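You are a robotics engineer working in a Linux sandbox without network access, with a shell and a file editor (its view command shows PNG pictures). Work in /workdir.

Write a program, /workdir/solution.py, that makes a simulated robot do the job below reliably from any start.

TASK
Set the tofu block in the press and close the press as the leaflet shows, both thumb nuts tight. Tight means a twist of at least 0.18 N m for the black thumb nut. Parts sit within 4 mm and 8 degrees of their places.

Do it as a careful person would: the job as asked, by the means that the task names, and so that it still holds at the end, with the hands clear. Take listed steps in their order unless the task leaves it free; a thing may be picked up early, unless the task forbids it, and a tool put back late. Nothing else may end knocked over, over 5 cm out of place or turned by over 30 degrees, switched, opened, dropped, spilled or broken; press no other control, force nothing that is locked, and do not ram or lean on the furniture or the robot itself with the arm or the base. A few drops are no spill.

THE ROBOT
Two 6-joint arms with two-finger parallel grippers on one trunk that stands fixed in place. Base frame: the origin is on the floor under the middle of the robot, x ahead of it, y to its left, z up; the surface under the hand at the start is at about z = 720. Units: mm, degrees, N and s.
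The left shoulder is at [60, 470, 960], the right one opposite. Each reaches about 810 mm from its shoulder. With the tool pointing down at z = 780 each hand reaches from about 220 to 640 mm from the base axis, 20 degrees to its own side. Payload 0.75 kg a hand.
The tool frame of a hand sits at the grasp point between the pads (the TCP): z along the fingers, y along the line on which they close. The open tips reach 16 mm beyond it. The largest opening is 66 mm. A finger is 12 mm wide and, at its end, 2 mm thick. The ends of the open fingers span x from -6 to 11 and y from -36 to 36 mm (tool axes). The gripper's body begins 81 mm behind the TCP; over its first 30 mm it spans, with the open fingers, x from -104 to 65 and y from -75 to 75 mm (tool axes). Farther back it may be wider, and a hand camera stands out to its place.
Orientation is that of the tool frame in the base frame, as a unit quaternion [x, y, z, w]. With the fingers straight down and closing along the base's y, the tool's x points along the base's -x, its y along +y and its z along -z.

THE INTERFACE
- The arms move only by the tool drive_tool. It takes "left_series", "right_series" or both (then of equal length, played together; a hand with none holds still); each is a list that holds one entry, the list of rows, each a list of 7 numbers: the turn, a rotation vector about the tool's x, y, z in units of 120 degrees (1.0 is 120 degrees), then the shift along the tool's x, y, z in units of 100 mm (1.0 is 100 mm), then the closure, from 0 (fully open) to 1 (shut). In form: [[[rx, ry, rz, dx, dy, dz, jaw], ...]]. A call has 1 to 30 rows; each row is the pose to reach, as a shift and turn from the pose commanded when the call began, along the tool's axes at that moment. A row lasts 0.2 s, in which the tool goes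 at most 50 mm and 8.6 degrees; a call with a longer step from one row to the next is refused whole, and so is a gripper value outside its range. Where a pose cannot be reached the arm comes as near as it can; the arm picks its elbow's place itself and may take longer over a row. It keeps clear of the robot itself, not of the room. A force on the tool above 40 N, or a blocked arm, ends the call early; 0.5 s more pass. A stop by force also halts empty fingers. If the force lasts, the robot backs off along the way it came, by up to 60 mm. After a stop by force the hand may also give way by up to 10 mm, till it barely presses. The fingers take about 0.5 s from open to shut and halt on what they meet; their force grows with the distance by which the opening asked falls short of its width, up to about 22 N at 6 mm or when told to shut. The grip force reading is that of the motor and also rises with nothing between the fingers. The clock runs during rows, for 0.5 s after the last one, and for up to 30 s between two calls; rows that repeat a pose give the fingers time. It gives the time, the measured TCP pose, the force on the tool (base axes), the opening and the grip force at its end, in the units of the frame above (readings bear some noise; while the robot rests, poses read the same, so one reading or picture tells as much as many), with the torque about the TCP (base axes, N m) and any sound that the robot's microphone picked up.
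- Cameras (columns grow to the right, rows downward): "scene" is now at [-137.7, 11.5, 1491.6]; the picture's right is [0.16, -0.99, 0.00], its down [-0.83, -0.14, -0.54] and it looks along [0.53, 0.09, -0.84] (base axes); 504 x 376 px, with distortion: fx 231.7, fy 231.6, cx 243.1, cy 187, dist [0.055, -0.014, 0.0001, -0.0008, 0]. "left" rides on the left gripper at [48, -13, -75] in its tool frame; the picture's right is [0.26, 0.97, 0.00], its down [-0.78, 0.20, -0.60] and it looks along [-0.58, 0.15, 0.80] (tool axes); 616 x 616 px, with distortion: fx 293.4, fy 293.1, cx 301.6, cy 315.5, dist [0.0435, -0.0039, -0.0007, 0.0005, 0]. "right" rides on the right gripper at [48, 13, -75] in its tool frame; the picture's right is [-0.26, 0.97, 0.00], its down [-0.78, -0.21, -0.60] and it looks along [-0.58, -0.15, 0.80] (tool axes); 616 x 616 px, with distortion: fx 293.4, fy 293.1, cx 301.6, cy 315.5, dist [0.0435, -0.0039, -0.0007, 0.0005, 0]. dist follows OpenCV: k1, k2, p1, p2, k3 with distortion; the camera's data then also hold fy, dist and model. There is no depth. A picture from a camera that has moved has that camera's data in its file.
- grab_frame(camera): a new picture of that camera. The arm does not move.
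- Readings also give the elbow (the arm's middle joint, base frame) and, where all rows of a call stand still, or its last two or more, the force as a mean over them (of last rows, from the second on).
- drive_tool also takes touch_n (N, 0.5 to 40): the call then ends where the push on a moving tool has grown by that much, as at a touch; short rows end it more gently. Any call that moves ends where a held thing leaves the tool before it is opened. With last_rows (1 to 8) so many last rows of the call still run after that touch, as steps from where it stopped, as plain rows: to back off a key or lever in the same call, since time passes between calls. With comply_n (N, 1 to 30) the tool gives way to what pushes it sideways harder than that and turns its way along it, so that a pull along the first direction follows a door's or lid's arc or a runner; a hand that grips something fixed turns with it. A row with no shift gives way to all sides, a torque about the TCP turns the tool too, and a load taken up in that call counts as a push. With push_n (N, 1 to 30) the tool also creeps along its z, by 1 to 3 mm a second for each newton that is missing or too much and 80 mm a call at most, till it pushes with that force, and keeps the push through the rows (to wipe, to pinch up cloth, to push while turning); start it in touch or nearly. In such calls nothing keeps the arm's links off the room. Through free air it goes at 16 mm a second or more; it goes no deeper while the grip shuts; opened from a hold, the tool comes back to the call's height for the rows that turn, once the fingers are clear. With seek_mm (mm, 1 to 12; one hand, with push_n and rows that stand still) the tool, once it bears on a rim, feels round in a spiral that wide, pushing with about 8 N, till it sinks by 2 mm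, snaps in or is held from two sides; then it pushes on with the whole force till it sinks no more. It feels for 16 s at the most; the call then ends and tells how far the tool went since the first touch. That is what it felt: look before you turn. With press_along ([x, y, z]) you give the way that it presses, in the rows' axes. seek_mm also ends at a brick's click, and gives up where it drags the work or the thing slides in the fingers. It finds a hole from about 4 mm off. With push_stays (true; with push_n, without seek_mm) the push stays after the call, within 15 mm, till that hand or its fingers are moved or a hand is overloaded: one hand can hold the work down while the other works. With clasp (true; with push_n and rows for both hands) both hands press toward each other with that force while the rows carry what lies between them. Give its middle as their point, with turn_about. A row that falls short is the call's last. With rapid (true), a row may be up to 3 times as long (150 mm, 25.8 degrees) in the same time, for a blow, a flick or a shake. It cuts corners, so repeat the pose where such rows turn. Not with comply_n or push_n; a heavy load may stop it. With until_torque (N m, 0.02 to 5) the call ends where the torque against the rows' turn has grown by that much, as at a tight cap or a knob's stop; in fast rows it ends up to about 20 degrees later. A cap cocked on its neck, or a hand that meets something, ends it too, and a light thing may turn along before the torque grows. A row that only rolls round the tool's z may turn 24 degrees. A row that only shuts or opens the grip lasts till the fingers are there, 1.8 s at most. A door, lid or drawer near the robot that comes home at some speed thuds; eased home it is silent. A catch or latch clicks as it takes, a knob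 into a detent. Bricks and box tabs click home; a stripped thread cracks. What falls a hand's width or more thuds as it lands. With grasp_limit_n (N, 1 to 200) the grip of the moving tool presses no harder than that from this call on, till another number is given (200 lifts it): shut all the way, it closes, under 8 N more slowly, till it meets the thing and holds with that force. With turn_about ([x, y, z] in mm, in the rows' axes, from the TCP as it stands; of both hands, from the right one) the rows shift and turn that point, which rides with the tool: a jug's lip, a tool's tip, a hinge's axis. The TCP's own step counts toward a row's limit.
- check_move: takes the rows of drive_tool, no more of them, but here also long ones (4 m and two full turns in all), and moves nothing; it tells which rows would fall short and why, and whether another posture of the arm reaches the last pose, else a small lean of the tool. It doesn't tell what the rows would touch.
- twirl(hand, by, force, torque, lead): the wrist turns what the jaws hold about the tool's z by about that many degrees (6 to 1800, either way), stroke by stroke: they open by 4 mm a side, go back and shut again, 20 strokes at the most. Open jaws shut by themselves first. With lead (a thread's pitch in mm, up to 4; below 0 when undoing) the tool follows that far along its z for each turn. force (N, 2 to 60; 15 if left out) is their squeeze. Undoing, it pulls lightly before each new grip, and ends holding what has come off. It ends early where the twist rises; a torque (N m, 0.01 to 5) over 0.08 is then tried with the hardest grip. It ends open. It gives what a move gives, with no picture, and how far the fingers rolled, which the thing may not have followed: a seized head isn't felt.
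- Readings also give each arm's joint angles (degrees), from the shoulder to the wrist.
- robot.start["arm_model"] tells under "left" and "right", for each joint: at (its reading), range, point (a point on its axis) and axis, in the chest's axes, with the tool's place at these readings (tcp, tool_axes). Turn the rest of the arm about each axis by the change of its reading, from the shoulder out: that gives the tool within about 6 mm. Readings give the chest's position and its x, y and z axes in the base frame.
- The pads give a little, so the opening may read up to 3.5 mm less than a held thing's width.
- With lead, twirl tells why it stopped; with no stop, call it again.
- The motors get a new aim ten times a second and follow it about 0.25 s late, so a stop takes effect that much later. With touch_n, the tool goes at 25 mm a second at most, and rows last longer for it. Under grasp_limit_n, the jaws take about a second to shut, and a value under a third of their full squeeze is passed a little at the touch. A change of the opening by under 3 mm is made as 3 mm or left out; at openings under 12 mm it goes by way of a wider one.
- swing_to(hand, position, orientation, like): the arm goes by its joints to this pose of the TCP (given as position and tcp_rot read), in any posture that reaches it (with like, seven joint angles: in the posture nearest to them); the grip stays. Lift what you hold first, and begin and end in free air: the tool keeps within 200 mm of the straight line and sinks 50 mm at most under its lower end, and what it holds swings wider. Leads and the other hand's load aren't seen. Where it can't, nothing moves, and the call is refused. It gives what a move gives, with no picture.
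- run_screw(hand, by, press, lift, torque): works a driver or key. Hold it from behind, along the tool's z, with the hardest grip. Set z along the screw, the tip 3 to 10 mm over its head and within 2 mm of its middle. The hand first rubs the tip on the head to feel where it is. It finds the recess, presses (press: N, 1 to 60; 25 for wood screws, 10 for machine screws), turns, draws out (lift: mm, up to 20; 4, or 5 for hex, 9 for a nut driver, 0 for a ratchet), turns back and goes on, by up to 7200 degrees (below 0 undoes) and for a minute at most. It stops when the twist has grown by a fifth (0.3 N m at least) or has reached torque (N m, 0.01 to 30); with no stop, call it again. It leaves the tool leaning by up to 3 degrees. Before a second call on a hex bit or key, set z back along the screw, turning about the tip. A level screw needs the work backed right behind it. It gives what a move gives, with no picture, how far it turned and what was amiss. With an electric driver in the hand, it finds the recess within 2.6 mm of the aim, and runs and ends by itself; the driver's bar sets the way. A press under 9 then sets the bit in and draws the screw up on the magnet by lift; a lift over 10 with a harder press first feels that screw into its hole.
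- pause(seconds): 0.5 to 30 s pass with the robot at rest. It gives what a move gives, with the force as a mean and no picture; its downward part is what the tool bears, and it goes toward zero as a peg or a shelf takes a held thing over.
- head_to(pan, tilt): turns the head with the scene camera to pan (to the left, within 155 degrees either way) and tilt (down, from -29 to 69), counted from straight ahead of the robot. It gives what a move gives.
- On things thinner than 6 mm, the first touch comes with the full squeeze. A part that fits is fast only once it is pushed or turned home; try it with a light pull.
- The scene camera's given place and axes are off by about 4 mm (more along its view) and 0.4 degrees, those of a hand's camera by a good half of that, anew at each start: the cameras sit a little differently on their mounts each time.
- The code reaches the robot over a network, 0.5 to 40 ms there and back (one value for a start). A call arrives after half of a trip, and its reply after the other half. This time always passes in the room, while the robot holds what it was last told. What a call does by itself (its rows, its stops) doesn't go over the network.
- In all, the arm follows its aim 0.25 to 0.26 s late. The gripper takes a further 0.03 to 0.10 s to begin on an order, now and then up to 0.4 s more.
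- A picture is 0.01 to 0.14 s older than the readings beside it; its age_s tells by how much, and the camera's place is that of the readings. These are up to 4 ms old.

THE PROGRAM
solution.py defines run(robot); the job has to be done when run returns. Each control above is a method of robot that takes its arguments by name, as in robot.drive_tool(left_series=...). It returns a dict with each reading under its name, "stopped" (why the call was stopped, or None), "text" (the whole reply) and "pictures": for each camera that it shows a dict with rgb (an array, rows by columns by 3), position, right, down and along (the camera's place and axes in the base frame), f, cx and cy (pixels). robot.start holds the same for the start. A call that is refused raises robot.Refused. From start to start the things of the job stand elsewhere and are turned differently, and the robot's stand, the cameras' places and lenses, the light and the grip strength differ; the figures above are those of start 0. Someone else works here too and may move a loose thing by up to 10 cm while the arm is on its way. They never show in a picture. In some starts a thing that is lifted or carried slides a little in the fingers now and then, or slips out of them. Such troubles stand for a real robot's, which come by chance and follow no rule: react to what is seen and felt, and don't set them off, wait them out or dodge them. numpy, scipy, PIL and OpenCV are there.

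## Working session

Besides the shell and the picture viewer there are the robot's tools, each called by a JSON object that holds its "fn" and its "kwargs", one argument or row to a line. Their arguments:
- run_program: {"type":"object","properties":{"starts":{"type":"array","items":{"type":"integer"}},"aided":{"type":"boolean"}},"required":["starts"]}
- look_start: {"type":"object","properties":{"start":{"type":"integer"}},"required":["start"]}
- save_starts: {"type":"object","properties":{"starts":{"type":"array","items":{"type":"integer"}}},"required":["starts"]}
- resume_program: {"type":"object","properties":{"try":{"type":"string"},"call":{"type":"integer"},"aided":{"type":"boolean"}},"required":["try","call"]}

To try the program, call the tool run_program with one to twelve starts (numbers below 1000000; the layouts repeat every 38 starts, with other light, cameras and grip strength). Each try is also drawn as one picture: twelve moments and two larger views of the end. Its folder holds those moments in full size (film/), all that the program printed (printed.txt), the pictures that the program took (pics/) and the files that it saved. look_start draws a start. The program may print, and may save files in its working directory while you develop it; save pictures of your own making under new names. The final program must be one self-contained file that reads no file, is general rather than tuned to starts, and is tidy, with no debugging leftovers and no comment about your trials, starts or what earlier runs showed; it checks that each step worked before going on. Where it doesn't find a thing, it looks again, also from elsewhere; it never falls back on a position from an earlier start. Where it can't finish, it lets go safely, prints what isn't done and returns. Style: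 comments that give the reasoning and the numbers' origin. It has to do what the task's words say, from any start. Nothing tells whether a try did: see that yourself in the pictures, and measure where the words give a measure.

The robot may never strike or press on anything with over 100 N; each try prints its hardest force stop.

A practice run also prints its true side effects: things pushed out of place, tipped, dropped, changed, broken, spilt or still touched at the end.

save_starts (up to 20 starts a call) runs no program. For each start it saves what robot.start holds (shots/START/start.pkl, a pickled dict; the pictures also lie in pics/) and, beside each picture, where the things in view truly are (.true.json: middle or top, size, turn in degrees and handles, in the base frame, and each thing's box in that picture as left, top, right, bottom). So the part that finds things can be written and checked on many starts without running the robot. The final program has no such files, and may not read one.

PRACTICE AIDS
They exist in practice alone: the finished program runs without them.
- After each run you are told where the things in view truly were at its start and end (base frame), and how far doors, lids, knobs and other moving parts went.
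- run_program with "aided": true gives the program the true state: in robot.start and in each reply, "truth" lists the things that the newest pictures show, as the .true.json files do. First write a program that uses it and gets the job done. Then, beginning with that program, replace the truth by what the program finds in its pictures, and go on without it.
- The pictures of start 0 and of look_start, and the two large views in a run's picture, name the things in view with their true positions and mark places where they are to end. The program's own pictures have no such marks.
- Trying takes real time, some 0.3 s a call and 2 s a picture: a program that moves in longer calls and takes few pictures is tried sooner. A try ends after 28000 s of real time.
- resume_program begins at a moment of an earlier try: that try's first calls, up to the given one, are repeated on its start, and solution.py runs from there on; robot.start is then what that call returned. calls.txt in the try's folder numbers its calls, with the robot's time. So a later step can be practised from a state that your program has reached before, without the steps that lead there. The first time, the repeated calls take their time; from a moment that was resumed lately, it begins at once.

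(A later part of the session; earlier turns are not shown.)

```bash
cd /workdir; cat src/c_shapes.py src/d_see.py
```

```text
# ---------------------------------------------------------------- what the things look like

# Each frame has its origin in the middle of the thing's underside, x along its length.
# The sizes were measured in pictures of the hand cameras.
POST_X, POST_TOP, FLOOR = 76.0, 107.0, 6.0
FOOT = 0.6                                                  # where a lower edge shows, in its own shadow

# Colour by which a thing differs from the grey around it (weights of red, green, blue).
GREEN, WOOD, CREAM = (-0.5, 1, -0.5), (0.7, 0, -0.7), (0.6, 0.5, -0.8)
LIGHT, DARK = (0.33, 0.33, 0.33), (-0.33, -0.33, -0.33)


def rectangle(half_x, half_y, x=0, y=0):
    return np.array([[1, 1], [-1, 1], [-1, -1], [1, -1]]) * [half_x, half_y] + np.array([x, y], float)


def circle(radius, x=0, y=0, n=24):
    a = np.arange(n) * 2 * np.pi / n
    return np.c_[x + radius * np.cos(a), y + radius * np.sin(a)]


def rounded(half_x, half_y, radius):
    arc = np.r_[circle(radius, n=16), [[radius, 0]]]
    return np.concatenate([corner + arc[4 * k:4 * k + 5]
                           for k, corner in enumerate(rectangle(half_x - radius, half_y - radius))])


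def level(outline, z):
    return np.c_[outline, np.full(len(outline), float(z))]


class Shape:
    """Sharp edges, round rods (whose outline depends on the view) and the convex solids that hide them."""

    def __init__(self, tone, toned_below=np.inf, shaded_below=-np.inf):
        self.tone, self.toned_below, self.shaded_below = np.array(tone, float), toned_below, shaded_below
        self.lines, self.rods, self.solids = [], [], []
        self.planes, self.firsts = np.zeros((0, 4)), []

    def path(self, points):
        points = np.array(points, float)
        self.lines += zip(points[:-1], points[1:])

    def loop(self, outline, z):
        self.path(level(np.r_[outline, outline[:1]], z))

    def rod(self, a, b, radius):
        self.rods.append((np.array(a, float), np.array(b, float), radius))

    def hull(self, points):
        self.solids.append(np.array(points, float))
        self.firsts.append(len(self.planes))
        self.planes = np.r_[self.planes, np.unique(ConvexHull(points).equations.round(5), axis=0)]
        corners = np.concatenate(self.solids)
        self.low, self.high = corners.min(0), corners.max(0)

    def prism(self, outline, z0, z1):
        self.hull(np.r_[level(outline, z0), level(outline, z1)])

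    def box(self, outline, z0, z1, uprights=True):
        self.loop(outline, z0)
        self.loop(outline, z1)
        if uprights:
            self.lines += zip(level(outline, z0), level(outline, z1))
        self.prism(outline, z0, z1)

    def edges(self, eye):
        """Start and end of each edge, with the rods' outlines as seen from the eye."""
        outlines = []
        for a, b, radius in self.rods:
            axis = unit(b - a)
            toward = eye - a - axis * ((eye - a) @ axis)
            near = min(radius / np.linalg.norm(toward), 1.0)
            aside = np.cross(axis, unit(toward)) * np.sqrt(1 - near * near)
            outlines += [np.array([a, b]) + radius * (near * unit(toward) + k * aside) for k in (1, -1)]
        return np.array(self.lines + outlines)

    def cast(self, T, rays):
        """How far rays from the origin go till they hit the shape at the pose T."""
        eye, rays = inv(T)[:3, 3], rays @ T[:3, :3]
        middle = (self.low + self.high) / 2 - eye
        near = middle @ middle - np.maximum(rays @ middle, 0) ** 2 < np.sum((self.high - self.low) ** 2) / 4
        distance = np.full(len(rays), np.inf)
        if near.any():
            rate = rays[near] @ self.planes[:, :3].T + 1e-12
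            t = -(self.planes[:, :3] @ eye + self.planes[:, 3]) / rate
            enter = np.maximum.reduceat(np.where(rate < 0, t, 0), self.firsts, axis=1)
            leave = np.minimum.reduceat(np.where(rate > 0, t, np.inf), self.firsts, axis=1)
            distance[near] = np.where(enter < leave, enter, np.inf).min(1)
        return distance

    def distance(self, points):
        """About how far the nearest of some points is from the solids (below 0: inside)."""
        points = points[np.all((points > self.low - 30) & (points < self.high + 30), axis=1)]
        return np.maximum.reduceat(points @ self.planes[:, :3].T + self.planes[:, 3], self.firsts, axis=1).min(initial=30)

    @cached_property
    def cloud(self):
        """Points about 4 mm apart along the solids' edges and across their faces."""
        points = []
        for solid in self.solids:
            for triangle in solid[ConvexHull(solid).simplices]:
                points += [np.linspace(a, b, 2 + int(np.linalg.norm(b - a) / 4)) for a, b in zip(triangle, triangle[[1, 2, 0]])]
        points = np.concatenate(points)
        return points[np.unique((points / 3).round(), axis=0, return_index=True)[1]]


def gap(a, T, b, U):
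    """Room between the shape a at the pose T and the shape b at U, up to 30 mm."""
    if np.linalg.norm(T[:3, 3] - U[:3, 3]) > 30 + sum(np.linalg.norm(np.maximum(-s.low, s.high)) for s in (a, b)):
        return 30
    return min(a.distance(apply(inv(T) @ U, b.cloud)), b.distance(apply(inv(U) @ T, a.cloud)))


def rests_shape():
    """The two rests of the cross bar, in the frame of the board on which they are fixed."""
    s = Shape(DARK)
    for x in (180, 270):
        s.box(rectangle(5, 30, x, 30), 9, 19)
    return s


def board_shape():
    s = rests_shape()
    s.box(rounded(340, 165, 16), 1.4, 9, uprights=False)
    return s


def base_shape():
    s = Shape(GREEN, toned_below=20)                        # the posts above that are steel
    outline, rim = rounded(100, 58, 8), 18.6
    s.loop(outline, 1)
    s.loop(outline, rim)
    s.loop(rounded(96.1, 54.1, 1.5), rim)
    s.prism(outline, 0, FLOOR)
    for k in (1, -1):
        s.prism(outline[k * outline[:, 0] > 95], 0, rim)
        s.prism(outline[k * outline[:, 1] > 53], 0, rim)
        x = k * POST_X
        s.rod((x, 0, 14), (x, 0, 105), 4)
        s.loop(circle(3, x, n=12), 106)
        s.hull(np.r_[level(circle(3.9, x, n=12), 0), level(circle(3.9, x, n=12), 105), level(circle(3, x, n=12), 106)])
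        s.loop(circle(7.7, x), 14)
        s.prism(circle(7.7, x, n=12), 0, 14)
        for a, b, *middle in ((2.9, 16, k * 57, 0), (10, 2.9, k * 34, 37), (10, 2.9, k * 34, -37)):       # the chamfered ribs
            s.box(rectangle(a, b, *middle), 6.5, 12.8)
            s.hull(np.r_[level(rectangle(a, b, *middle), 12.8), level(rectangle(a - 2, b - 2, *middle), 14.8)])
    return s


def basket_shape():
    s = Shape(LIGHT)
    wall, slot, sill, top = 2.85, 16.1, 14, 46
    s.loop(rectangle(53, 33), FOOT)
    s.lines += zip(level(rectangle(53, 33), FOOT), level(rectangle(53, 33), top))
    s.prism(rectangle(53, 33), FOOT, 4)
    for x in span(36, 18):                                  # the drain slots
        s.loop(rectangle(1.55, 21.9, x), 4)
    for k in (1, -1):
        s.prism(rectangle(wall / 2, 33, k * (53 - wall / 2)), FOOT, top)
        s.prism(rectangle(53, wall / 2, 0, k * (33 - wall / 2)), FOOT, sill)
        for j in (1, -1):
            s.prism(rectangle((53 - slot) / 2, wall / 2, k * (53 + slot) / 2, j * (33 - wall / 2)), FOOT, top)
        for x, y in ((53, 33), (53 - wall, 33 - wall)):
            half = [(0, y, sill), (k * slot, y, sill), (k * slot, y, top), (k * x, y, top)]
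            s.path(half + [(a, -b, c) for a, b, c in half[::-1]])
    return s


def tofu_shape(width=56):
    s = Shape(CREAM)
    r = 2.4
    corners = rectangle(48 - r, width / 2 - r)
    for a, b in zip(corners, np.roll(corners, -1, 0)):
        s.rod((*a, r), (*b, r), r)
        s.rod((*a, 36 - r), (*b, 36 - r), r)
        s.rod((*a, r), (*a, 36 - r), r)
    ways = grid(*[(-1, 0, 1)] * 3)
    s.hull((np.r_[level(corners, r), level(corners, 36 - r)][:, None] + r * unit(ways)).reshape(-1, 3))
    return s


def plate_shape():
    s = Shape(GREEN)
    s.box(rectangle(49.1, 29.1), 1, 6)
    s.box(rectangle(29.7, 7.7), 6, 27.3)
    return s


def bar_shape():
    s = Shape(WOOD)
    s.box(rectangle(94, 15), FOOT, 12)
    for k in (1, -1):
        s.loop(circle(5, k * POST_X), 12)
    return s


def collar_shape():
    s = Shape(LIGHT, shaded_below=9)                        # its wall may be darker than the table
    s.box(circle(12.08, n=32), FOOT, 10, uprights=False)
    s.loop(circle(4.5), 10)
    s.rod((0, 0, FOOT), (0, 0, 10), 12.08)
    return s


def nut_shape():
    """A knob with six lobes on a round boss; its x points at a dale between two lobes."""
    s = Shape(DARK)
    ring = circle(1, n=48)
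    radius = 17 - 0.95 * np.cos(np.arange(48) * np.pi / 4)[:, None]
    s.loop(ring * radius, 8)
    s.loop(ring * radius, 20.7)
    s.loop(ring * (radius - 1.9), 23.2)
    s.loop(circle(11.7), FOOT)
    s.rod((0, 0, FOOT), (0, 0, 8), 11.7)
    for x, y in circle(13, n=12)[1::2]:
        s.rod((x, y, 8), (x, y, 20.7), 5)
        s.prism(circle(4.9, x, y, 12), 8, 20.7)
    s.hull(np.r_[level(circle(15.9), 8), level(circle(15.9), 20.7), level(circle(14), 23.2)])
    s.prism(circle(11.6), FOOT, 8)
    return s


def fingers_shape(opening):
    """Both fingers in the tool's frame: a thin wedge each, with a knuckle behind it."""
    s = Shape(DARK)
    tip, toe, heel = (8.07, 2.36, 15.75), (8.07, 0, 15.75), (-1.7, 0, 15.75)
    ridge, back = (18.28, 24.16, -35), (-23.76, 6.08, -45.2)
    wedge = [tip, toe, heel, ridge, (18.3, 5.5, -35), (-29, 7.4, -59), (-29, 27, -59), (18, 7.4, -59), (18, 27, -59)]
    knuckle = [(x, y, z) for y in (7, 27.5) for x, z in
               ((18.5, -37), (25.2, -44.5), (27.3, -50), (26.5, -55), (19, -61), (18, -81), (-22, -81), (-22, -59))]
    for side in (1, -1):
        def placed(points):
            return (np.array(points, float) + [0, opening / 2, 0]) * [1, side, 1]

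        s.path(placed([ridge, tip]))
        s.path(placed([toe, heel, back]))
        s.hull(placed(wedge))
        s.hull(placed(knuckle))
    return s


@cache
def hand_shape(opening):
    """The fingers with the gripper's body, as the robot's description bounds it."""
    s = fingers_shape(opening)
    s.prism(rectangle(84.5, 75, -19.5), -111, -81)
    s.prism(rectangle(22, 36, 48), -100, -62)               # the camera, on either hand
    return s


# ---------------------------------------------------------------- fitting a shape to a picture

class Picture:
    """A picture, with the poses (in the camera's frame) of all that may hide something in it."""

    def __init__(self, data):
        self.image = cv2.GaussianBlur(data['rgb'].astype(np.float32), (0, 0), 0.6)
        self.image *= 125 / np.percentile(self.image[::4, ::4], 60)
        self.log = np.log(self.image + 12)
        some = self.log[::4, ::4].reshape(-1, 3)
        balanced = self.log - np.median(some - some.mean(1, keepdims=True), axis=0)
        self.hue = np.maximum(balanced.max(2) - balanced.min(2) - 0.12, 0)
        self.focal, self.centre = np.array([data['f'], data['fy']]), np.array([data['cx'], data['cy']])
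        self.dist = data['dist']
        self.size = np.array(self.image.shape[1::-1])
        self.blocks, self.rises = [], {}

    def project(self, points):
        depth = np.maximum(points[..., 2], 1.0)
        x, y = np.clip(points[..., 0] / depth, -2, 2), np.clip(points[..., 1] / depth, -2, 2)
        k1, k2, p1, p2 = self.dist[:4]
        r2 = x * x + y * y
        gain = 1 + k1 * r2 + k2 * r2 * r2
        return self.centre + self.focal * np.stack([x * gain + 2 * p1 * x * y + p2 * (r2 + 2 * x * x),
                                                    y * gain + p1 * (r2 + 2 * y * y) + 2 * p2 * x * y], -1)

    def inside(self, pixels, margin=4):
        return np.all((pixels > margin) & (pixels < self.size - 1 - margin), axis=-1)

    def hidden(self, rays, tone=None):
        """How far the rays go till something else (of that colour) is in their way."""
        return np.min([np.full(len(rays), np.inf)] + [shape.cast(T, rays) for shape, T in self.blocks
                                                      if tone is None or np.array_equal(tone, shape.tone)], axis=0)

    def samples(self, shape, T, gap=4):
        """Points on the edges that can be seen, about gap pixels apart: in the shape's frame, as
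        pixels, with the edge's normal in the picture, whether it is part of the thing's outline, and
        the side (1, -1) to which the thing's colour should rise there (0 if there is no telling)."""
        edges = shape.edges(inv(T)[:3, 3])
        ends = apply(T, edges)
        length = np.linalg.norm(edges[:, 1] - edges[:, 0], axis=1) * self.focal[0] / np.maximum(ends[:, :, 2].mean(1), 60)
        total = np.cumsum(length)
        along = np.arange(gap / 2, total[-1], gap)
        which = np.searchsorted(total, along)
        way = edges[which, 1] - edges[which, 0]
        own = edges[which, 1] - way * ((total[which] - along) / length[which])[:, None]
        points = apply(T, own)
        keep = (points[:, 2] > 15) & self.inside(self.project(points))
        own, points, which, way = own[keep], points[keep], which[keep], unit(way[keep]) @ T[:3, :3].T
        pixels = self.project(points)
        normals = unit(self.project(points + 0.1 * way) - pixels)[:, ::-1] * [-1, 1]
        aside = unit(np.cross(points, way))
        aside *= np.sign(np.sum((self.project(points + 0.1 * aside) - pixels) * normals, axis=1))[:, None]

        # A ray just to each side of the edge tells what lies there.
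        distance = np.linalg.norm(points, axis=1)
        step = aside * np.maximum(0.35, distance / 400)[:, None]
        rays = unit(np.r_[points + step, points - step])
        wide = unit(np.r_[points + 4 * step, points - 4 * step])
        mine, others = shape.cast(T, rays).reshape(2, -1), self.hidden(wide).reshape(2, -1)
        beyond = mine.max(0) - distance
        keep = (others.min(0) > distance - 4) & (beyond > np.where(which < len(shape.lines), -0.8, 4))
        side = np.isfinite(mine[0]).astype(int) - np.isfinite(mine[1])
        on_like = np.isfinite(others) & (self.hidden(wide, shape.tone).reshape(2, -1) == others)
        toned = ~np.where(side > 0, on_like[1], on_like[0]) & (own[:, 2] < shape.toned_below)
        return own[keep], pixels[keep], normals[keep], side[keep] != 0, (side * toned)[keep]

    def feature(self, tone):
        """How much of a thing's colour each pixel has, whatever the strength of the light."""
        colour = self.log @ np.array(tone, np.float32)
        return colour - self.hue if tone[0] == tone[1] == tone[2] else colour      # white and black have no hue

    def mottle(self, T, height):
        """How unevenly bright a palm's breadth about the pose T is, at some height over it."""
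        pixels = self.project(apply(T, level(grid(span(36, 3), span(18, 3)), height)))
        columns, rows = np.clip(pixels, 0, self.size - 1).astype(int).T
        return np.ptp(np.percentile(self.log[rows, columns].mean(1), [10, 90]))

    def rates(self, T, own, normals):
        """How far edge points go along their normals in the picture as the shape shifts and turns."""
        points = apply(T, own)
        rate = normals * self.focal / points[:, 2:]
        rate = np.c_[rate, -np.sum(rate * points[:, :2], axis=1) / points[:, 2]] @ T[:3, :3]
        return np.c_[rate, np.radians(np.cross(own, rate))]

    def rise(self, tone, blur):
        """Which way a thing's colour rises at each pixel; of length 1 where it does so steeply."""
        key = (*tone, round(blur, 1))
        if key not in self.rises:
            smooth = cv2.GaussianBlur(self.feature(tone), (0, 0), blur)
            rise = np.dstack([cv2.Sobel(smooth, -1, 1, 0), cv2.Sobel(smooth, -1, 0, 1)]) * blur / 3
            self.rises = dict([*self.rises.items()][-5:] + [(key, rise / (np.linalg.norm(rise, axis=2, keepdims=True) + 0.06))])
        return self.rises[key]

    def scan(self, shape, T, moves, blur, costs=0, plain=0):
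        """Of some small moves from the pose T, the one that lays the shape's outline best on a rise
        of its colour, and its other edges, weighted by plain, on any step in brightness.
        Returns a score (1 at most) and the pose."""
        own, _, normals, _, side = self.samples(shape, T, 2 * blur)
        count = np.count_nonzero(side) + plain * np.count_nonzero(side == 0)
        if count < 5:
            return 0, None

        def across(which, tone):
            points = apply(T, own[which] + moves[:, None, :3] + np.cross(np.radians(moves[:, None, 3:]), own[which]))
            found = cv2.remap(self.rise(tone, blur), self.project(points).astype(np.float32), None, cv2.INTER_LINEAR)
            return np.sum(found * normals[which], axis=2)

        score = across(side != 0, shape.tone) @ side[side != 0] if side.any() else 0
        if plain and not side.all():
            score = score + plain * np.abs(across(side == 0, (0, 1, 0))).sum(1)
        score = score / (count + 3) - costs
        return (score.max(), T @ from_six(moves[score.argmax()])) if score.max() > 0 else (0, None)

    def near(self, shape, T, spread, plain):
        """Scan for a shape about the pose T, as far as the covariance of that pose allows: along
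        the four ways in which its doubt shows most in the picture, from coarse to fine."""
        own, _, normals, outline, _ = self.samples(shape, T, 5)
        if outline.sum() < 6:
            return None
        root = np.linalg.cholesky(spread)
        rates = self.rates(T, own, normals) @ root
        ways = np.linalg.svd(rates, full_matrices=False)[2][:4]
        pixels, ways = np.mean((rates @ ways.T) ** 4, axis=0) ** 0.25, ways @ root.T
        halves, centre = 3 * pixels + 1, np.zeros(4)
        while True:
            step = max(1.0, halves.max() / 12, halves.prod() ** 0.25 / 4)
            sigmas = centre + grid(*[span(half, step) for half in halves]) / pixels
            _, best = self.scan(shape, T, sigmas @ ways, 1.2 * step, 0.01 * np.sum(sigmas ** 2, axis=1), plain)
            if best is None or step < 1.6:
                return best
            centre = np.linalg.lstsq(ways.T, to_six(inv(T) @ best), rcond=None)[0]
            halves = np.minimum(halves, 2 * step)

    def snap(self, shape, pixels, normals, side, reach):
        """Offset along each normal to the likeliest edge in the picture, and whether there is one."""
        steps = np.arange(-reach - 1, reach + 1.01, 0.5)
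        profile = 0
        for k in (-1, 0, 1):
            grid = (pixels + k * normals[:, ::-1] * [1, -1])[:, None] + steps[:, None] * normals[:, None]
            profile = profile + cv2.remap(self.image, grid.astype(np.float32), None, cv2.INTER_LINEAR,
                                          borderMode=cv2.BORDER_REPLICATE) / 3
        change = profile[:, 2:] - profile[:, :-2]
        toned = (np.log(profile[:, 2:] + 12) - np.log(profile[:, :-2] + 12)) @ shape.tone * side[:, None]
        strength = np.linalg.norm(change, axis=2) + (100 * np.maximum(toned, 0) if shape.tone.min() < 0 < shape.tone.max() else 0)
        a, b, c = strength[:, :-2], strength[:, 1:-1], strength[:, 2:]
        right_way = (side[:, None] == 0) | (toned[:, 1:-1] > 0.008)
        offset = steps[2:-2] + 0.25 * (a - c) / np.minimum(a - 2 * b + c, -1e-6)
        score = np.where((b >= a) & (b > c) & (b > 4.5) & right_way,
                         np.sqrt(b) * np.exp(-(np.clip(offset, -99, 99) / reach) ** 2), 0)
        best = np.arange(len(score)), score.argmax(1)
        return offset[best], score[best] > 0

    def fit(self, shape, expected, spread, T, reaches=(6, 4, 3, 2)):
        """Pose of a shape near T whose edges best match the picture, given where it is expected and the
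        covariance of that. Also returns the information that the picture holds on the pose, and the
        share of the edges that matched. None if too little of it is in view."""
        stiffness = np.linalg.inv(spread)
        for reach in reaches:
            own, pixels, normals, outline, side = self.samples(shape, T, 3 if reach < 4 else 5)
            if outline.sum() < 10:
                return None
            offset, found = self.snap(shape, pixels, normals, side * (own[:, 2] > shape.shaded_below), reach)
            if reach > 4:
                found &= outline
            goal = pixels + normals * (offset * found)[:, None]
            for _ in range(4):
                points = apply(T, own)
                miss = np.sum((self.project(points) - goal) * normals, axis=1)
                rate = self.rates(T, own, normals)
                # Neighbours err alike, so many points count less than their number; the shapes
                # are true to about 0.2 mm, which matters close by.
                weight = found / (1 + (miss / (0.25 * reach)) ** 2) / (0.5 + (0.2 * self.focal[0] / points[:, 2]) ** 2)
                weight *= 150 / (150 + found.sum())
                information = rate.T @ (rate * weight[:, None])
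                T = T @ from_six(-np.linalg.solve(information + stiffness, rate.T @ (weight * miss)
                                                  + stiffness @ to_six(inv(expected) @ T)))
        good = found & (np.abs(miss) < 0.7 + 0.2 * self.focal[0] / points[:, 2])
        return T, information, 0.75 * good[outline].mean() + 0.25 * good.mean()

    def match(self, shape, expected, spread):
        """The best of the fits from several starts. Long edges match wherever a thing lies along
        them, so each fit is also tried from where a fine scan along the thing's length leads."""
        fits, shifts = [], span(min(3 * np.sqrt(spread[0, 0]) + 1, 12), 0.4)
        for plain in (0.6, 0):
            start = self.near(shape, expected, spread, plain)
            first = start is not None and self.fit(shape, expected, spread, start)
            if first:
                _, slid = self.scan(shape, first[0], grid(shifts, [0], [0], [0], [0], [0]), 1, plain=1)
                moved = slid is not None and np.linalg.norm((slid - first[0])[:3, 3]) > 0.9
                fits += filter(None, [first, moved and self.fit(shape, expected, spread, slid, (3, 2))])
            if any(matched > 0.9 for *_, matched in fits):
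                break
        return max(fits, key=lambda fit: fit[2], default=None)
```

```bash
cd /workdir; cat src/e_world.py
```

```text
# ---------------------------------------------------------------- where things and hands truly are

TABLE, BOARD_TOP = 720.0, 729.0
# Shape, and the turn after which the thing looks the same (0: any).
KINDS = {'board': (board_shape, 360), 'base': (base_shape, 180), 'bar': (bar_shape, 180), 'basket': (basket_shape, 180),
         'tofu': (tofu_shape, 180), 'plate': (plate_shape, 180), 'nut': (nut_shape, 60), 'collar': (collar_shape, 0)}

# An arm's errors and their standard deviations: the joints' zeros, the part of these that changes
# from pose to pose, the sag under the arm's weight, and the camera's seat on the hand.
ZERO, SLACK, SAG, SEAT = slice(0, 6), slice(6, 12), slice(12, 18), slice(18, 24)
ARM_DOUBT = np.array([1, 1.5, 1.5, 2.5, 2.5, 2.5] + [0.12, 0.15, 0.2, 0.2, 0.2, 0.2]
                     + [0, 0.5, 0.5, 0.5, 0.5, 0] + [2.5, 2, 3, 0.25, 0.25, 0.25])

# How far a load may shift and turn about the fingertips (tool axes): as the fingers shut on it,
# from one picture to the next, and when it slides. The flat pads leave it free in their plane, and give a little.
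SEIZED, CARRIED, SLID = [1.5, 2, 1.5, 1.5, 3, 4], [0.5, 0.1, 0.5, 0.15, 1, 0.15], [5, 0.7, 5, 3.5, 10, 1.5]
TIP = np.array([2.0, 0, 15.75])                             # the middle between the fingertips


class Thing:
    def __init__(self, kind, first):
        self.kind, self.slot = kind, slice(first, first + 6)
        self.shape, self.period = KINDS[kind][0](), KINDS[kind][1]
        self.T = None                                       # pose in the parent's frame, once it is found
        self.parent = None                                  # None for the room, an arm, or another thing
        self.seen, self.matched = False, 0.0                # in the newest picture, and the share of its edges that matched
        self.sure = False                                   # a hand camera has confirmed it
        self.post = None                                    # once it is in the press: -1 or 1 on a post, else 0
        self.came_from = self.bound_for = None              # where it was last taken up, and where it was to go
        self.twist = 0.0                                    # what a nut has withstood (N m)

    def proof(self):
        """The share of its edges that must match at first sight. The tofu's bare outline all but fits the basket, too."""
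        return 0.85 if self.kind == 'tofu' and self.parent is None else 0.72


class World:
    """A Kalman filter over the arms' errors and the things' poses, fed by the hand cameras."""

    def __init__(self, robot):
        self.robot = robot
        self.left, self.right = self.arms = [Arm(robot, 'left'), Arm(robot, 'right')]
        kinds = ['base', 'board', 'bar', 'plate', 'tofu', 'basket', 'nut', 'nut', 'collar', 'collar']
        self.things = [Thing(kind, 48 + 6 * n) for n, kind in enumerate(kinds)]
        self.base, self.board, self.bar, self.plate, self.tofu, self.basket = self.things[:6]
        self.nuts, self.collars = self.things[6:8], self.things[8:]
        self.x = np.zeros(48 + 6 * len(kinds))
        self.P = np.diag(np.r_[ARM_DOUBT, ARM_DOUBT, np.zeros(6 * len(kinds))] ** 2)
        for n, arm in enumerate(self.arms):
            data = robot.start['pictures'][arm.side]
            axes = Rotation.from_matrix(np.c_[data['right'], data['down'], data['along']]).as_matrix()
            arm.slot, arm.looked_from = slice(24 * n, 24 * n + 24), arm.q
            arm.seat = inv(forward(arm.side, arm.q)) @ pose(data['position'], axes)

    # -- poses

    def joint_error(self, arm, q, x=None):
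        e = (self.x if x is None else x)[arm.slot]
        return e[ZERO] + e[SLACK] + e[SAG] * gravity(q)

    def tool(self, arm, x=None):
        return forward(arm.side, arm.q + self.joint_error(arm, arm.q, x))

    def camera(self, arm, x=None):
        return self.tool(arm, x) @ from_six((self.x if x is None else x)[arm.slot][SEAT]) @ arm.seat

    def where(self, body, x=None):
        if body is None or isinstance(body, Arm):
            return np.eye(4) if body is None else self.tool(body, x)
        return self.where(body.parent, x) @ body.T @ from_six((self.x if x is None else x)[body.slot])

    def known(self):
        return [thing for thing in self.things if thing.T is not None]

    def put(self, thing, T, doubt, parent=None):
        """Start anew on a thing: it is at T in the room, give or take doubt, and moves with parent."""
        thing.parent, thing.T = parent, inv(self.where(parent)) @ T
        self.x[thing.slot], self.P[thing.slot], self.P[:, thing.slot] = 0, 0, 0
        self.loosen(thing, doubt)

    def loosen(self, thing, doubt):
        self.P[thing.slot, thing.slot] += np.diag(np.square(doubt, dtype=float))

    def slide(self, load, doubt):
        about = inv(load.T) @ pose(TIP)
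        rate = slopes(lambda v: to_six(about @ from_six(v) @ inv(about)), np.zeros(6)) * doubt
        self.P[load.slot, load.slot] += rate @ rate.T

    # -- the filter

    def linear(self, arm, body):
        """A body's pose in an arm's camera, and how that changes with the filter's state."""
        T = inv(self.camera(arm)) @ self.where(body)
        used, link = set(range(arm.slot.start, arm.slot.stop)), body
        while link is not None:
            used |= set(range(link.slot.start, link.slot.stop))
            link = None if isinstance(link, Arm) else link.parent
        rate = np.zeros((6, len(self.x)))
        for k in used:
            x = self.x.copy()
            x[k] += 0.01
            rate[:, k] = to_six(inv(T) @ inv(self.camera(arm, x)) @ self.where(body, x)) / 0.01
        return T, rate

    def measure(self, picture, arm, body, shape, start=None, least=0.62):
        """Fit a body in the picture. If its edges match, and the pose is a likely one, learn from it."""
        expected, rate = self.linear(arm, body)
        spread = rate @ self.P @ rate.T + 1e-6 * np.eye(6)
        result = picture.match(shape, expected, spread) if start is None else picture.fit(shape, expected, spread, start, (5, 4, 3, 2))
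        if result is None:
            return False
        T, information, matched = result
        change = to_six(inv(expected) @ T)
        if body in self.things:
            body.matched = matched
        if matched < least or change @ np.linalg.solve(spread, change) > 40:
            return False
        before = self.x.copy()
        for again in range(3):
            self.x = before + self.P @ rate.T @ np.linalg.solve(spread, change + rate @ (self.x - before))
            if np.abs(change).max() < 1.5:
                break
            expected, rate = self.linear(arm, body)
            spread, change = rate @ self.P @ rate.T + 1e-6 * np.eye(6), to_six(inv(expected) @ T)
        gain = self.P @ rate.T
        self.P -= gain @ np.linalg.solve(np.eye(6) + information @ spread, information) @ gain.T
        self.P = (self.P + self.P.T) / 2
        for thing in self.known():
            thing.T = thing.T @ from_six(self.x[thing.slot])
            self.x[thing.slot] = 0
        return True

    def calibrate(self, arm, data):
        """Find the camera's seat from the outline of the open fingers."""
        picture, fingers = Picture(data), fingers_shape(arm.opening)
        T = inv(self.camera(arm)) @ self.tool(arm)
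        _, start = picture.scan(fingers, T, grid(span(7, 0.7), span(6, 0.7), span(9, 1), [0], [0], [0]), 2)
        return self.measure(picture, arm, arm, fingers, start, 0.8)

    def stage(self, picture, arm, thing, riders=True):
        """Tell the picture what may hide the thing, with or without what rides on it."""
        view = inv(self.camera(arm))
        picture.blocks = [(picture.fingers, view @ self.tool(arm))] + [
            (other.shape, view @ self.where(other)) for other in self.known()
            if other.sure and other not in (thing, self.board) and (riders or other.parent is not thing)]

    def forget(self, arm):
        """Between pictures the arm's slack changes as far as the arm has moved. All else is let
        drift a little, so that the filter gets over a wrong match."""
        keep = 0.9 * np.exp(-np.abs(arm.q - arm.looked_from).max() / 25)
        arm.looked_from, (zero, slack) = arm.q, (np.arange(len(self.x))[arm.slot][part] for part in (ZERO, SLACK))
        self.x[slack] *= keep
        self.P[slack] *= keep
        self.P[:, slack] *= keep
        self.P[slack, slack] += (1 - keep ** 2) * ARM_DOUBT[SLACK] ** 2
        self.P[zero, zero] += 0.02 ** 2
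        for thing in self.known():
            thing.seen, thing.matched = False, 0.0
            if thing.parent is arm:
                self.slide(thing, CARRIED)
            else:
                self.loosen(thing, [0.1, 0.1, 0, 0, 0, 0.03])

    def shifted(self, picture, arm, thing):
        """Does the load or the base match clearly better if it is taken to have slid?"""
        kept = self.P.copy()
        if thing.parent is arm:
            self.slide(thing, SLID)
        else:
            self.loosen(thing, [3, 3, 0, 0, 0, 2])
        if self.measure(picture, arm, thing, thing.shape, least=max(0.62, thing.matched + 0.08)):
            return True
        self.P = kept
        return False

    def observe(self, arm, data):
        """Take in a picture: follow up all known things in it."""
        self.forget(arm)
        picture = Picture(data)
        picture.fingers = fingers_shape(arm.opening)
        for good in (0.85, 0):                              # the plain matches first: they steady the doubtful ones
            for thing in self.known():
                if not thing.seen and self.large(picture, thing, inv(self.camera(arm)) @ self.where(thing)):
                    self.stage(picture, arm, thing)
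                    watched = thing.parent is arm or (thing is self.base and thing.sure and thing.matched)
                    thing.seen = bool(not good and watched and self.shifted(picture, arm, thing)) or self.measure(
                        picture, arm, thing, thing.shape, least=max(good, 0.62 if thing.sure else thing.proof()))
                    thing.sure |= thing.seen
        return picture

    # -- finding things

    def resting(self, thing, place, yaw):
        """The poses in which a thing may lie about a place, each with its doubt."""
        x, y = place[:2]
        if thing is self.board:
            return [(flat(x, y, TABLE, yaw), [4, 4, 0.1, 0.02, 0.02, 1])]
        if thing is self.base:
            return [(flat(x, y, BOARD_TOP, yaw), [8, 8, 0.1, 0.03, 0.03, 8])]
        if thing is self.bar:                               # on its rests, or beside them
            return [(flat(x, y, BOARD_TOP + 9, yaw), [8, 8, 3, 0.5, 0.5, 8])]
        outward = -unit(slopes(lambda p: self.on_board(p[None]), place)[0])
        over = -self.on_board(place)
        radius = np.max(apply(flat(0, 0, 0, yaw), thing.shape.cloud[thing.shape.cloud[:, 2] < 3]) @ outward)
        found = [(flat(x, y, z, yaw), [8, 8, 0.3, 0.2, 0.2, 8])
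                 for z, fits in ((BOARD_TOP, over < 8), (TABLE, over > radius - 8)) if fits]
        if -8 < over < radius + 8:                          # tipped over the board's edge, with its rim on the table
            sine = (BOARD_TOP - TABLE) / (radius + np.clip(over, 3, radius))
            tipped = from_six(np.r_[x, y, TABLE + radius * sine, np.cross([0, 0, 1], outward) * np.degrees(np.arcsin(sine))])
            found.append((tipped @ flat(0, 0, 0, yaw), [8, 8, 3, 6, 6, 8]))
        return found

    def on_board(self, points):
        """How far points lie within the board's outline."""
        return np.min([340, 165] - np.abs(apply(inv(self.where(self.board)), points)[..., :2]), axis=-1)

    def blobs(self, picture, view, thing):
        """Places where a patch of the thing's size and colour stands out, each with how plainly."""
        core = thing.shape.high[1]
        radius = np.linalg.norm(thing.shape.high[:2]) if thing.period > 60 else core
        cell = 4.0 if radius > 90 else 2.5
        xs, ys = 430 + span(270, cell), span(300 if thing is self.base else 560, cell)
        points = level(grid(xs, ys), BOARD_TOP + min(thing.shape.high[2] / 2, 20))
        seen = apply(view, points)
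        pixels = picture.project(seen)
        valid = picture.inside(pixels)
        valid[valid] = picture.hidden(unit(seen[valid])) > np.linalg.norm(seen[valid], axis=1) + 25
        valid = cv2.erode(valid.reshape(len(xs), -1).astype(np.float32), np.ones((5, 5)))
        colour = cv2.remap(picture.feature(thing.shape.tone), pixels.reshape(len(xs), -1, 2).astype(np.float32), None, cv2.INTER_LINEAR)

        # Keep only what is narrower than the thing, with board and table each on its own level.
        square, parts = np.ones((2 * int((1.3 * core + 8) / cell) + 1,) * 2), [valid > 0]
        if self.board.T is not None:
            eye = inv(view)[:3, 3]
            inside = self.on_board(eye + (points - eye) * (BOARD_TOP - eye[2]) / (points[0, 2] - eye[2])).reshape(valid.shape)
            parts = [(valid > 0) & (inside > 0), (valid > 0) & (inside <= 0)]
        ground = [cv2.dilate(cv2.erode(np.where(part, cv2.GaussianBlur(colour, (0, 0), 1), 9), square), square) for part in parts]
        colour = np.select(parts, [np.maximum(colour - g, 0) for g in ground])
        x, y = np.meshgrid(span(1.2 * radius + 14, cell), span(1.2 * radius + 14, cell))
        r = np.hypot(x, y)

        def mean(where):
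            kernel = where.astype(np.float32) / where.sum()
            share = cv2.filter2D(valid, -1, kernel, borderType=cv2.BORDER_CONSTANT)
            return cv2.filter2D(colour * valid, -1, kernel, borderType=cv2.BORDER_CONSTANT) / (share + 1e-3), share

        # The patch must stand out from each side; a strip in the picture does so from two only.
        middle, share = mean(r <= core)
        ring = (r > 1.1 * radius + 4) & (r < 1.2 * radius + 14)
        sides = [mean(ring & (a > 2 * np.abs(b))) for a, b in ((x, y), (-x, y), (y, x), (-y, x))]
        score = (middle - np.max([value * (part > 0.2) for value, part in sides], axis=0)) * share * (share > 0.45)
        if self.board.T is not None:                        # the leaflet and other tables lie beyond these bounds
            own = apply(inv(self.where(self.board)), points)
            score *= np.all(np.abs(own[:, :2]) < [460, 190], axis=1).reshape(score.shape)
        peaks = (score == cv2.dilate(score, np.ones((13, 13)))) & (score > 0.015)
        return sorted(zip(score[peaks], points[peaks.ravel()]), key=lambda pair: -pair[0])[:4]

    def candidates(self, picture, view, thing):
        """Score, pose and doubt of each place at which the picture seems to show a thing, the best first."""
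        if thing is self.board:                             # the press stands on it, both along the table
            places, reach, size = [(1, self.where(self.base)[:3, 3])], 150, 150
            yaws = np.arange(-96, -83, 1)
        elif thing is self.base and thing.T is not None:    # it has been moved; its ends must not be mixed up
            places, reach, size = [(1, self.where(thing)[:3, 3])], 125, 230
            yaws = yaw_of(self.where(thing)) + span(60, 4)
        else:
            size = 2 * np.linalg.norm(thing.shape.high[:2])
            places, reach = self.blobs(picture, view, thing), 0.25 * size + 2
            yaws = np.arange(0, thing.period or 1, 5 if thing.period > 60 else 10)
        found = []
        for plain, place in places:
            pixel = np.linalg.norm(apply(view, place)) / picture.focal[0]
            blur = max(0.8, 0.02 * size / pixel)
            shifts = span(reach, 1.2 * blur * pixel)
            moves = grid(shifts, shifts, [0], [0], [0], [0])
            scans = [(*picture.scan(thing.shape, view @ T, moves, blur), doubt)
                     for yaw in yaws for T, doubt in self.resting(thing, place, yaw)]
            score, T, doubt = max(scans, key=lambda scan: scan[0])
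            if T is not None:
                found.append((score * plain / (plain + 0.3), inv(view) @ T, doubt))
        return sorted(found, key=lambda candidate: -candidate[0])

    def overview(self, data):
        """Find what is missing in a picture of the head camera. That is too coarse for a fit, and
        its errors of place and axes shift all that it finds alike."""
        picture = Picture(data)
        view = inv(pose(data['position'], np.c_[data['right'], data['down'], data['along']]))
        common = np.zeros((len(self.x), 2))
        for thing in self.things:
            if thing.T is None and (thing is self.base or self.base.T is not None):
                picture.blocks = [(other.shape, view @ self.where(other)) for other in self.known() if other is not self.board]
                for score, T, doubt in self.candidates(picture, view, thing):
                    # Both may look white, but the tofu's top is even, and the basket's is not.
                    rival = self.basket if picture.mottle(view @ T, 40) < 0.16 else self.tofu
                    if score > 0.07 and thing is not rival and not self.clashes(thing, T):
                        self.put(thing, T, [4, 4, *doubt[2:]])
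                        common[thing.slot.start:thing.slot.start + 3] = T[:2, :3].T * [8, 6]
                        break
        self.P += common @ common.T

    def find(self, picture, arm, thing):
        """Search a hand camera's picture for a thing that isn't known, or isn't where it was."""
        view, kept = inv(self.camera(arm)), (thing.T, thing.parent, self.P.copy())

        def guesses():
            if thing.post:                                  # on its post's axis, or else only nudged
                yield self.where(thing), [0.2, 0.2, 3, 0.3, 0.3, 20], thing.parent
            elif thing.T is not None:
                yield self.where(thing), [5, 5, 3, 4, 4, 6] if thing.parent else [5, 5, 0.3, 0.2, 0.2, 6], thing.parent
            self.stage(picture, arm, thing, riders=False)
            yield from [(T, doubt, None) for score, T, doubt in self.candidates(picture, view, thing) if score > 0.05
                        and self.in_view(picture, thing, view @ T) > 0.6
                        and not any(other.sure for other in self.clashes(thing, T))]

        for guess in guesses():
            self.put(thing, *guess)
            self.stage(picture, arm, thing)
            if self.measure(picture, arm, thing, thing.shape, least=thing.proof()):
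                thing.seen = thing.sure = True
                thing.post = thing.post if thing.parent else None
                for other in self.clashes(thing, self.where(thing)):
                    other.T = other.T if other.sure or other.parent or other is self.base else None
                return True
            thing.T, thing.parent, self.P = kept[0], kept[1], kept[2].copy()
        return False

    def review(self, picture, arm):
        """Search the picture for all loose things that are missing, or not where it should show them."""
        for thing in self.things:
            if thing.seen or thing.parent in self.arms or (thing.sure and thing.post is not None) \
                    or (thing is not self.base and self.base.T is None):
                continue
            self.stage(picture, arm, thing, riders=False)
            T = None if thing.T is None or thing is self.board else inv(self.camera(arm)) @ self.where(thing)
            due = T is not None and self.in_view(picture, thing, T) > 0.8
            if (due or not thing.sure) and not self.find(picture, arm, thing) and due and np.linalg.norm(T[:3, 3]) < 320:
                thing.T, thing.sure = thing.T if thing.sure or thing.parent or thing is self.base else None, False

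    def large(self, picture, thing, T):
        """Does the thing, at the pose T in the camera, show large enough to be told?"""
        return thing.shape.high[1] * picture.focal[0] / np.linalg.norm(T[:3, 3]) > 7.5

    def in_view(self, picture, thing, T):
        """Share of a thing's top, at the pose T in the camera, that the picture would show."""
        shape = thing.shape
        points = apply(T, level(grid(*np.linspace(shape.low, shape.high, 7).T[:2]), min(shape.high[2], 30)))
        return self.large(picture, thing, T) * np.mean(picture.inside(picture.project(points))
                                                       & (picture.hidden(unit(points)) > np.linalg.norm(points, axis=1)))

    def clashes(self, thing, T):
        """The known things in whose middle the thing would be at T."""
        def within(other):
            own = apply(inv(self.where(other)), T[:3, 3])
            return np.all(np.abs(own[:2]) < other.shape.high[:2] + 6) and -12 < own[2] < other.shape.high[2] - 3

        return [other for other in self.known()
                if self.board not in (thing, other) and thing not in (other, other.parent) and within(other)]
```

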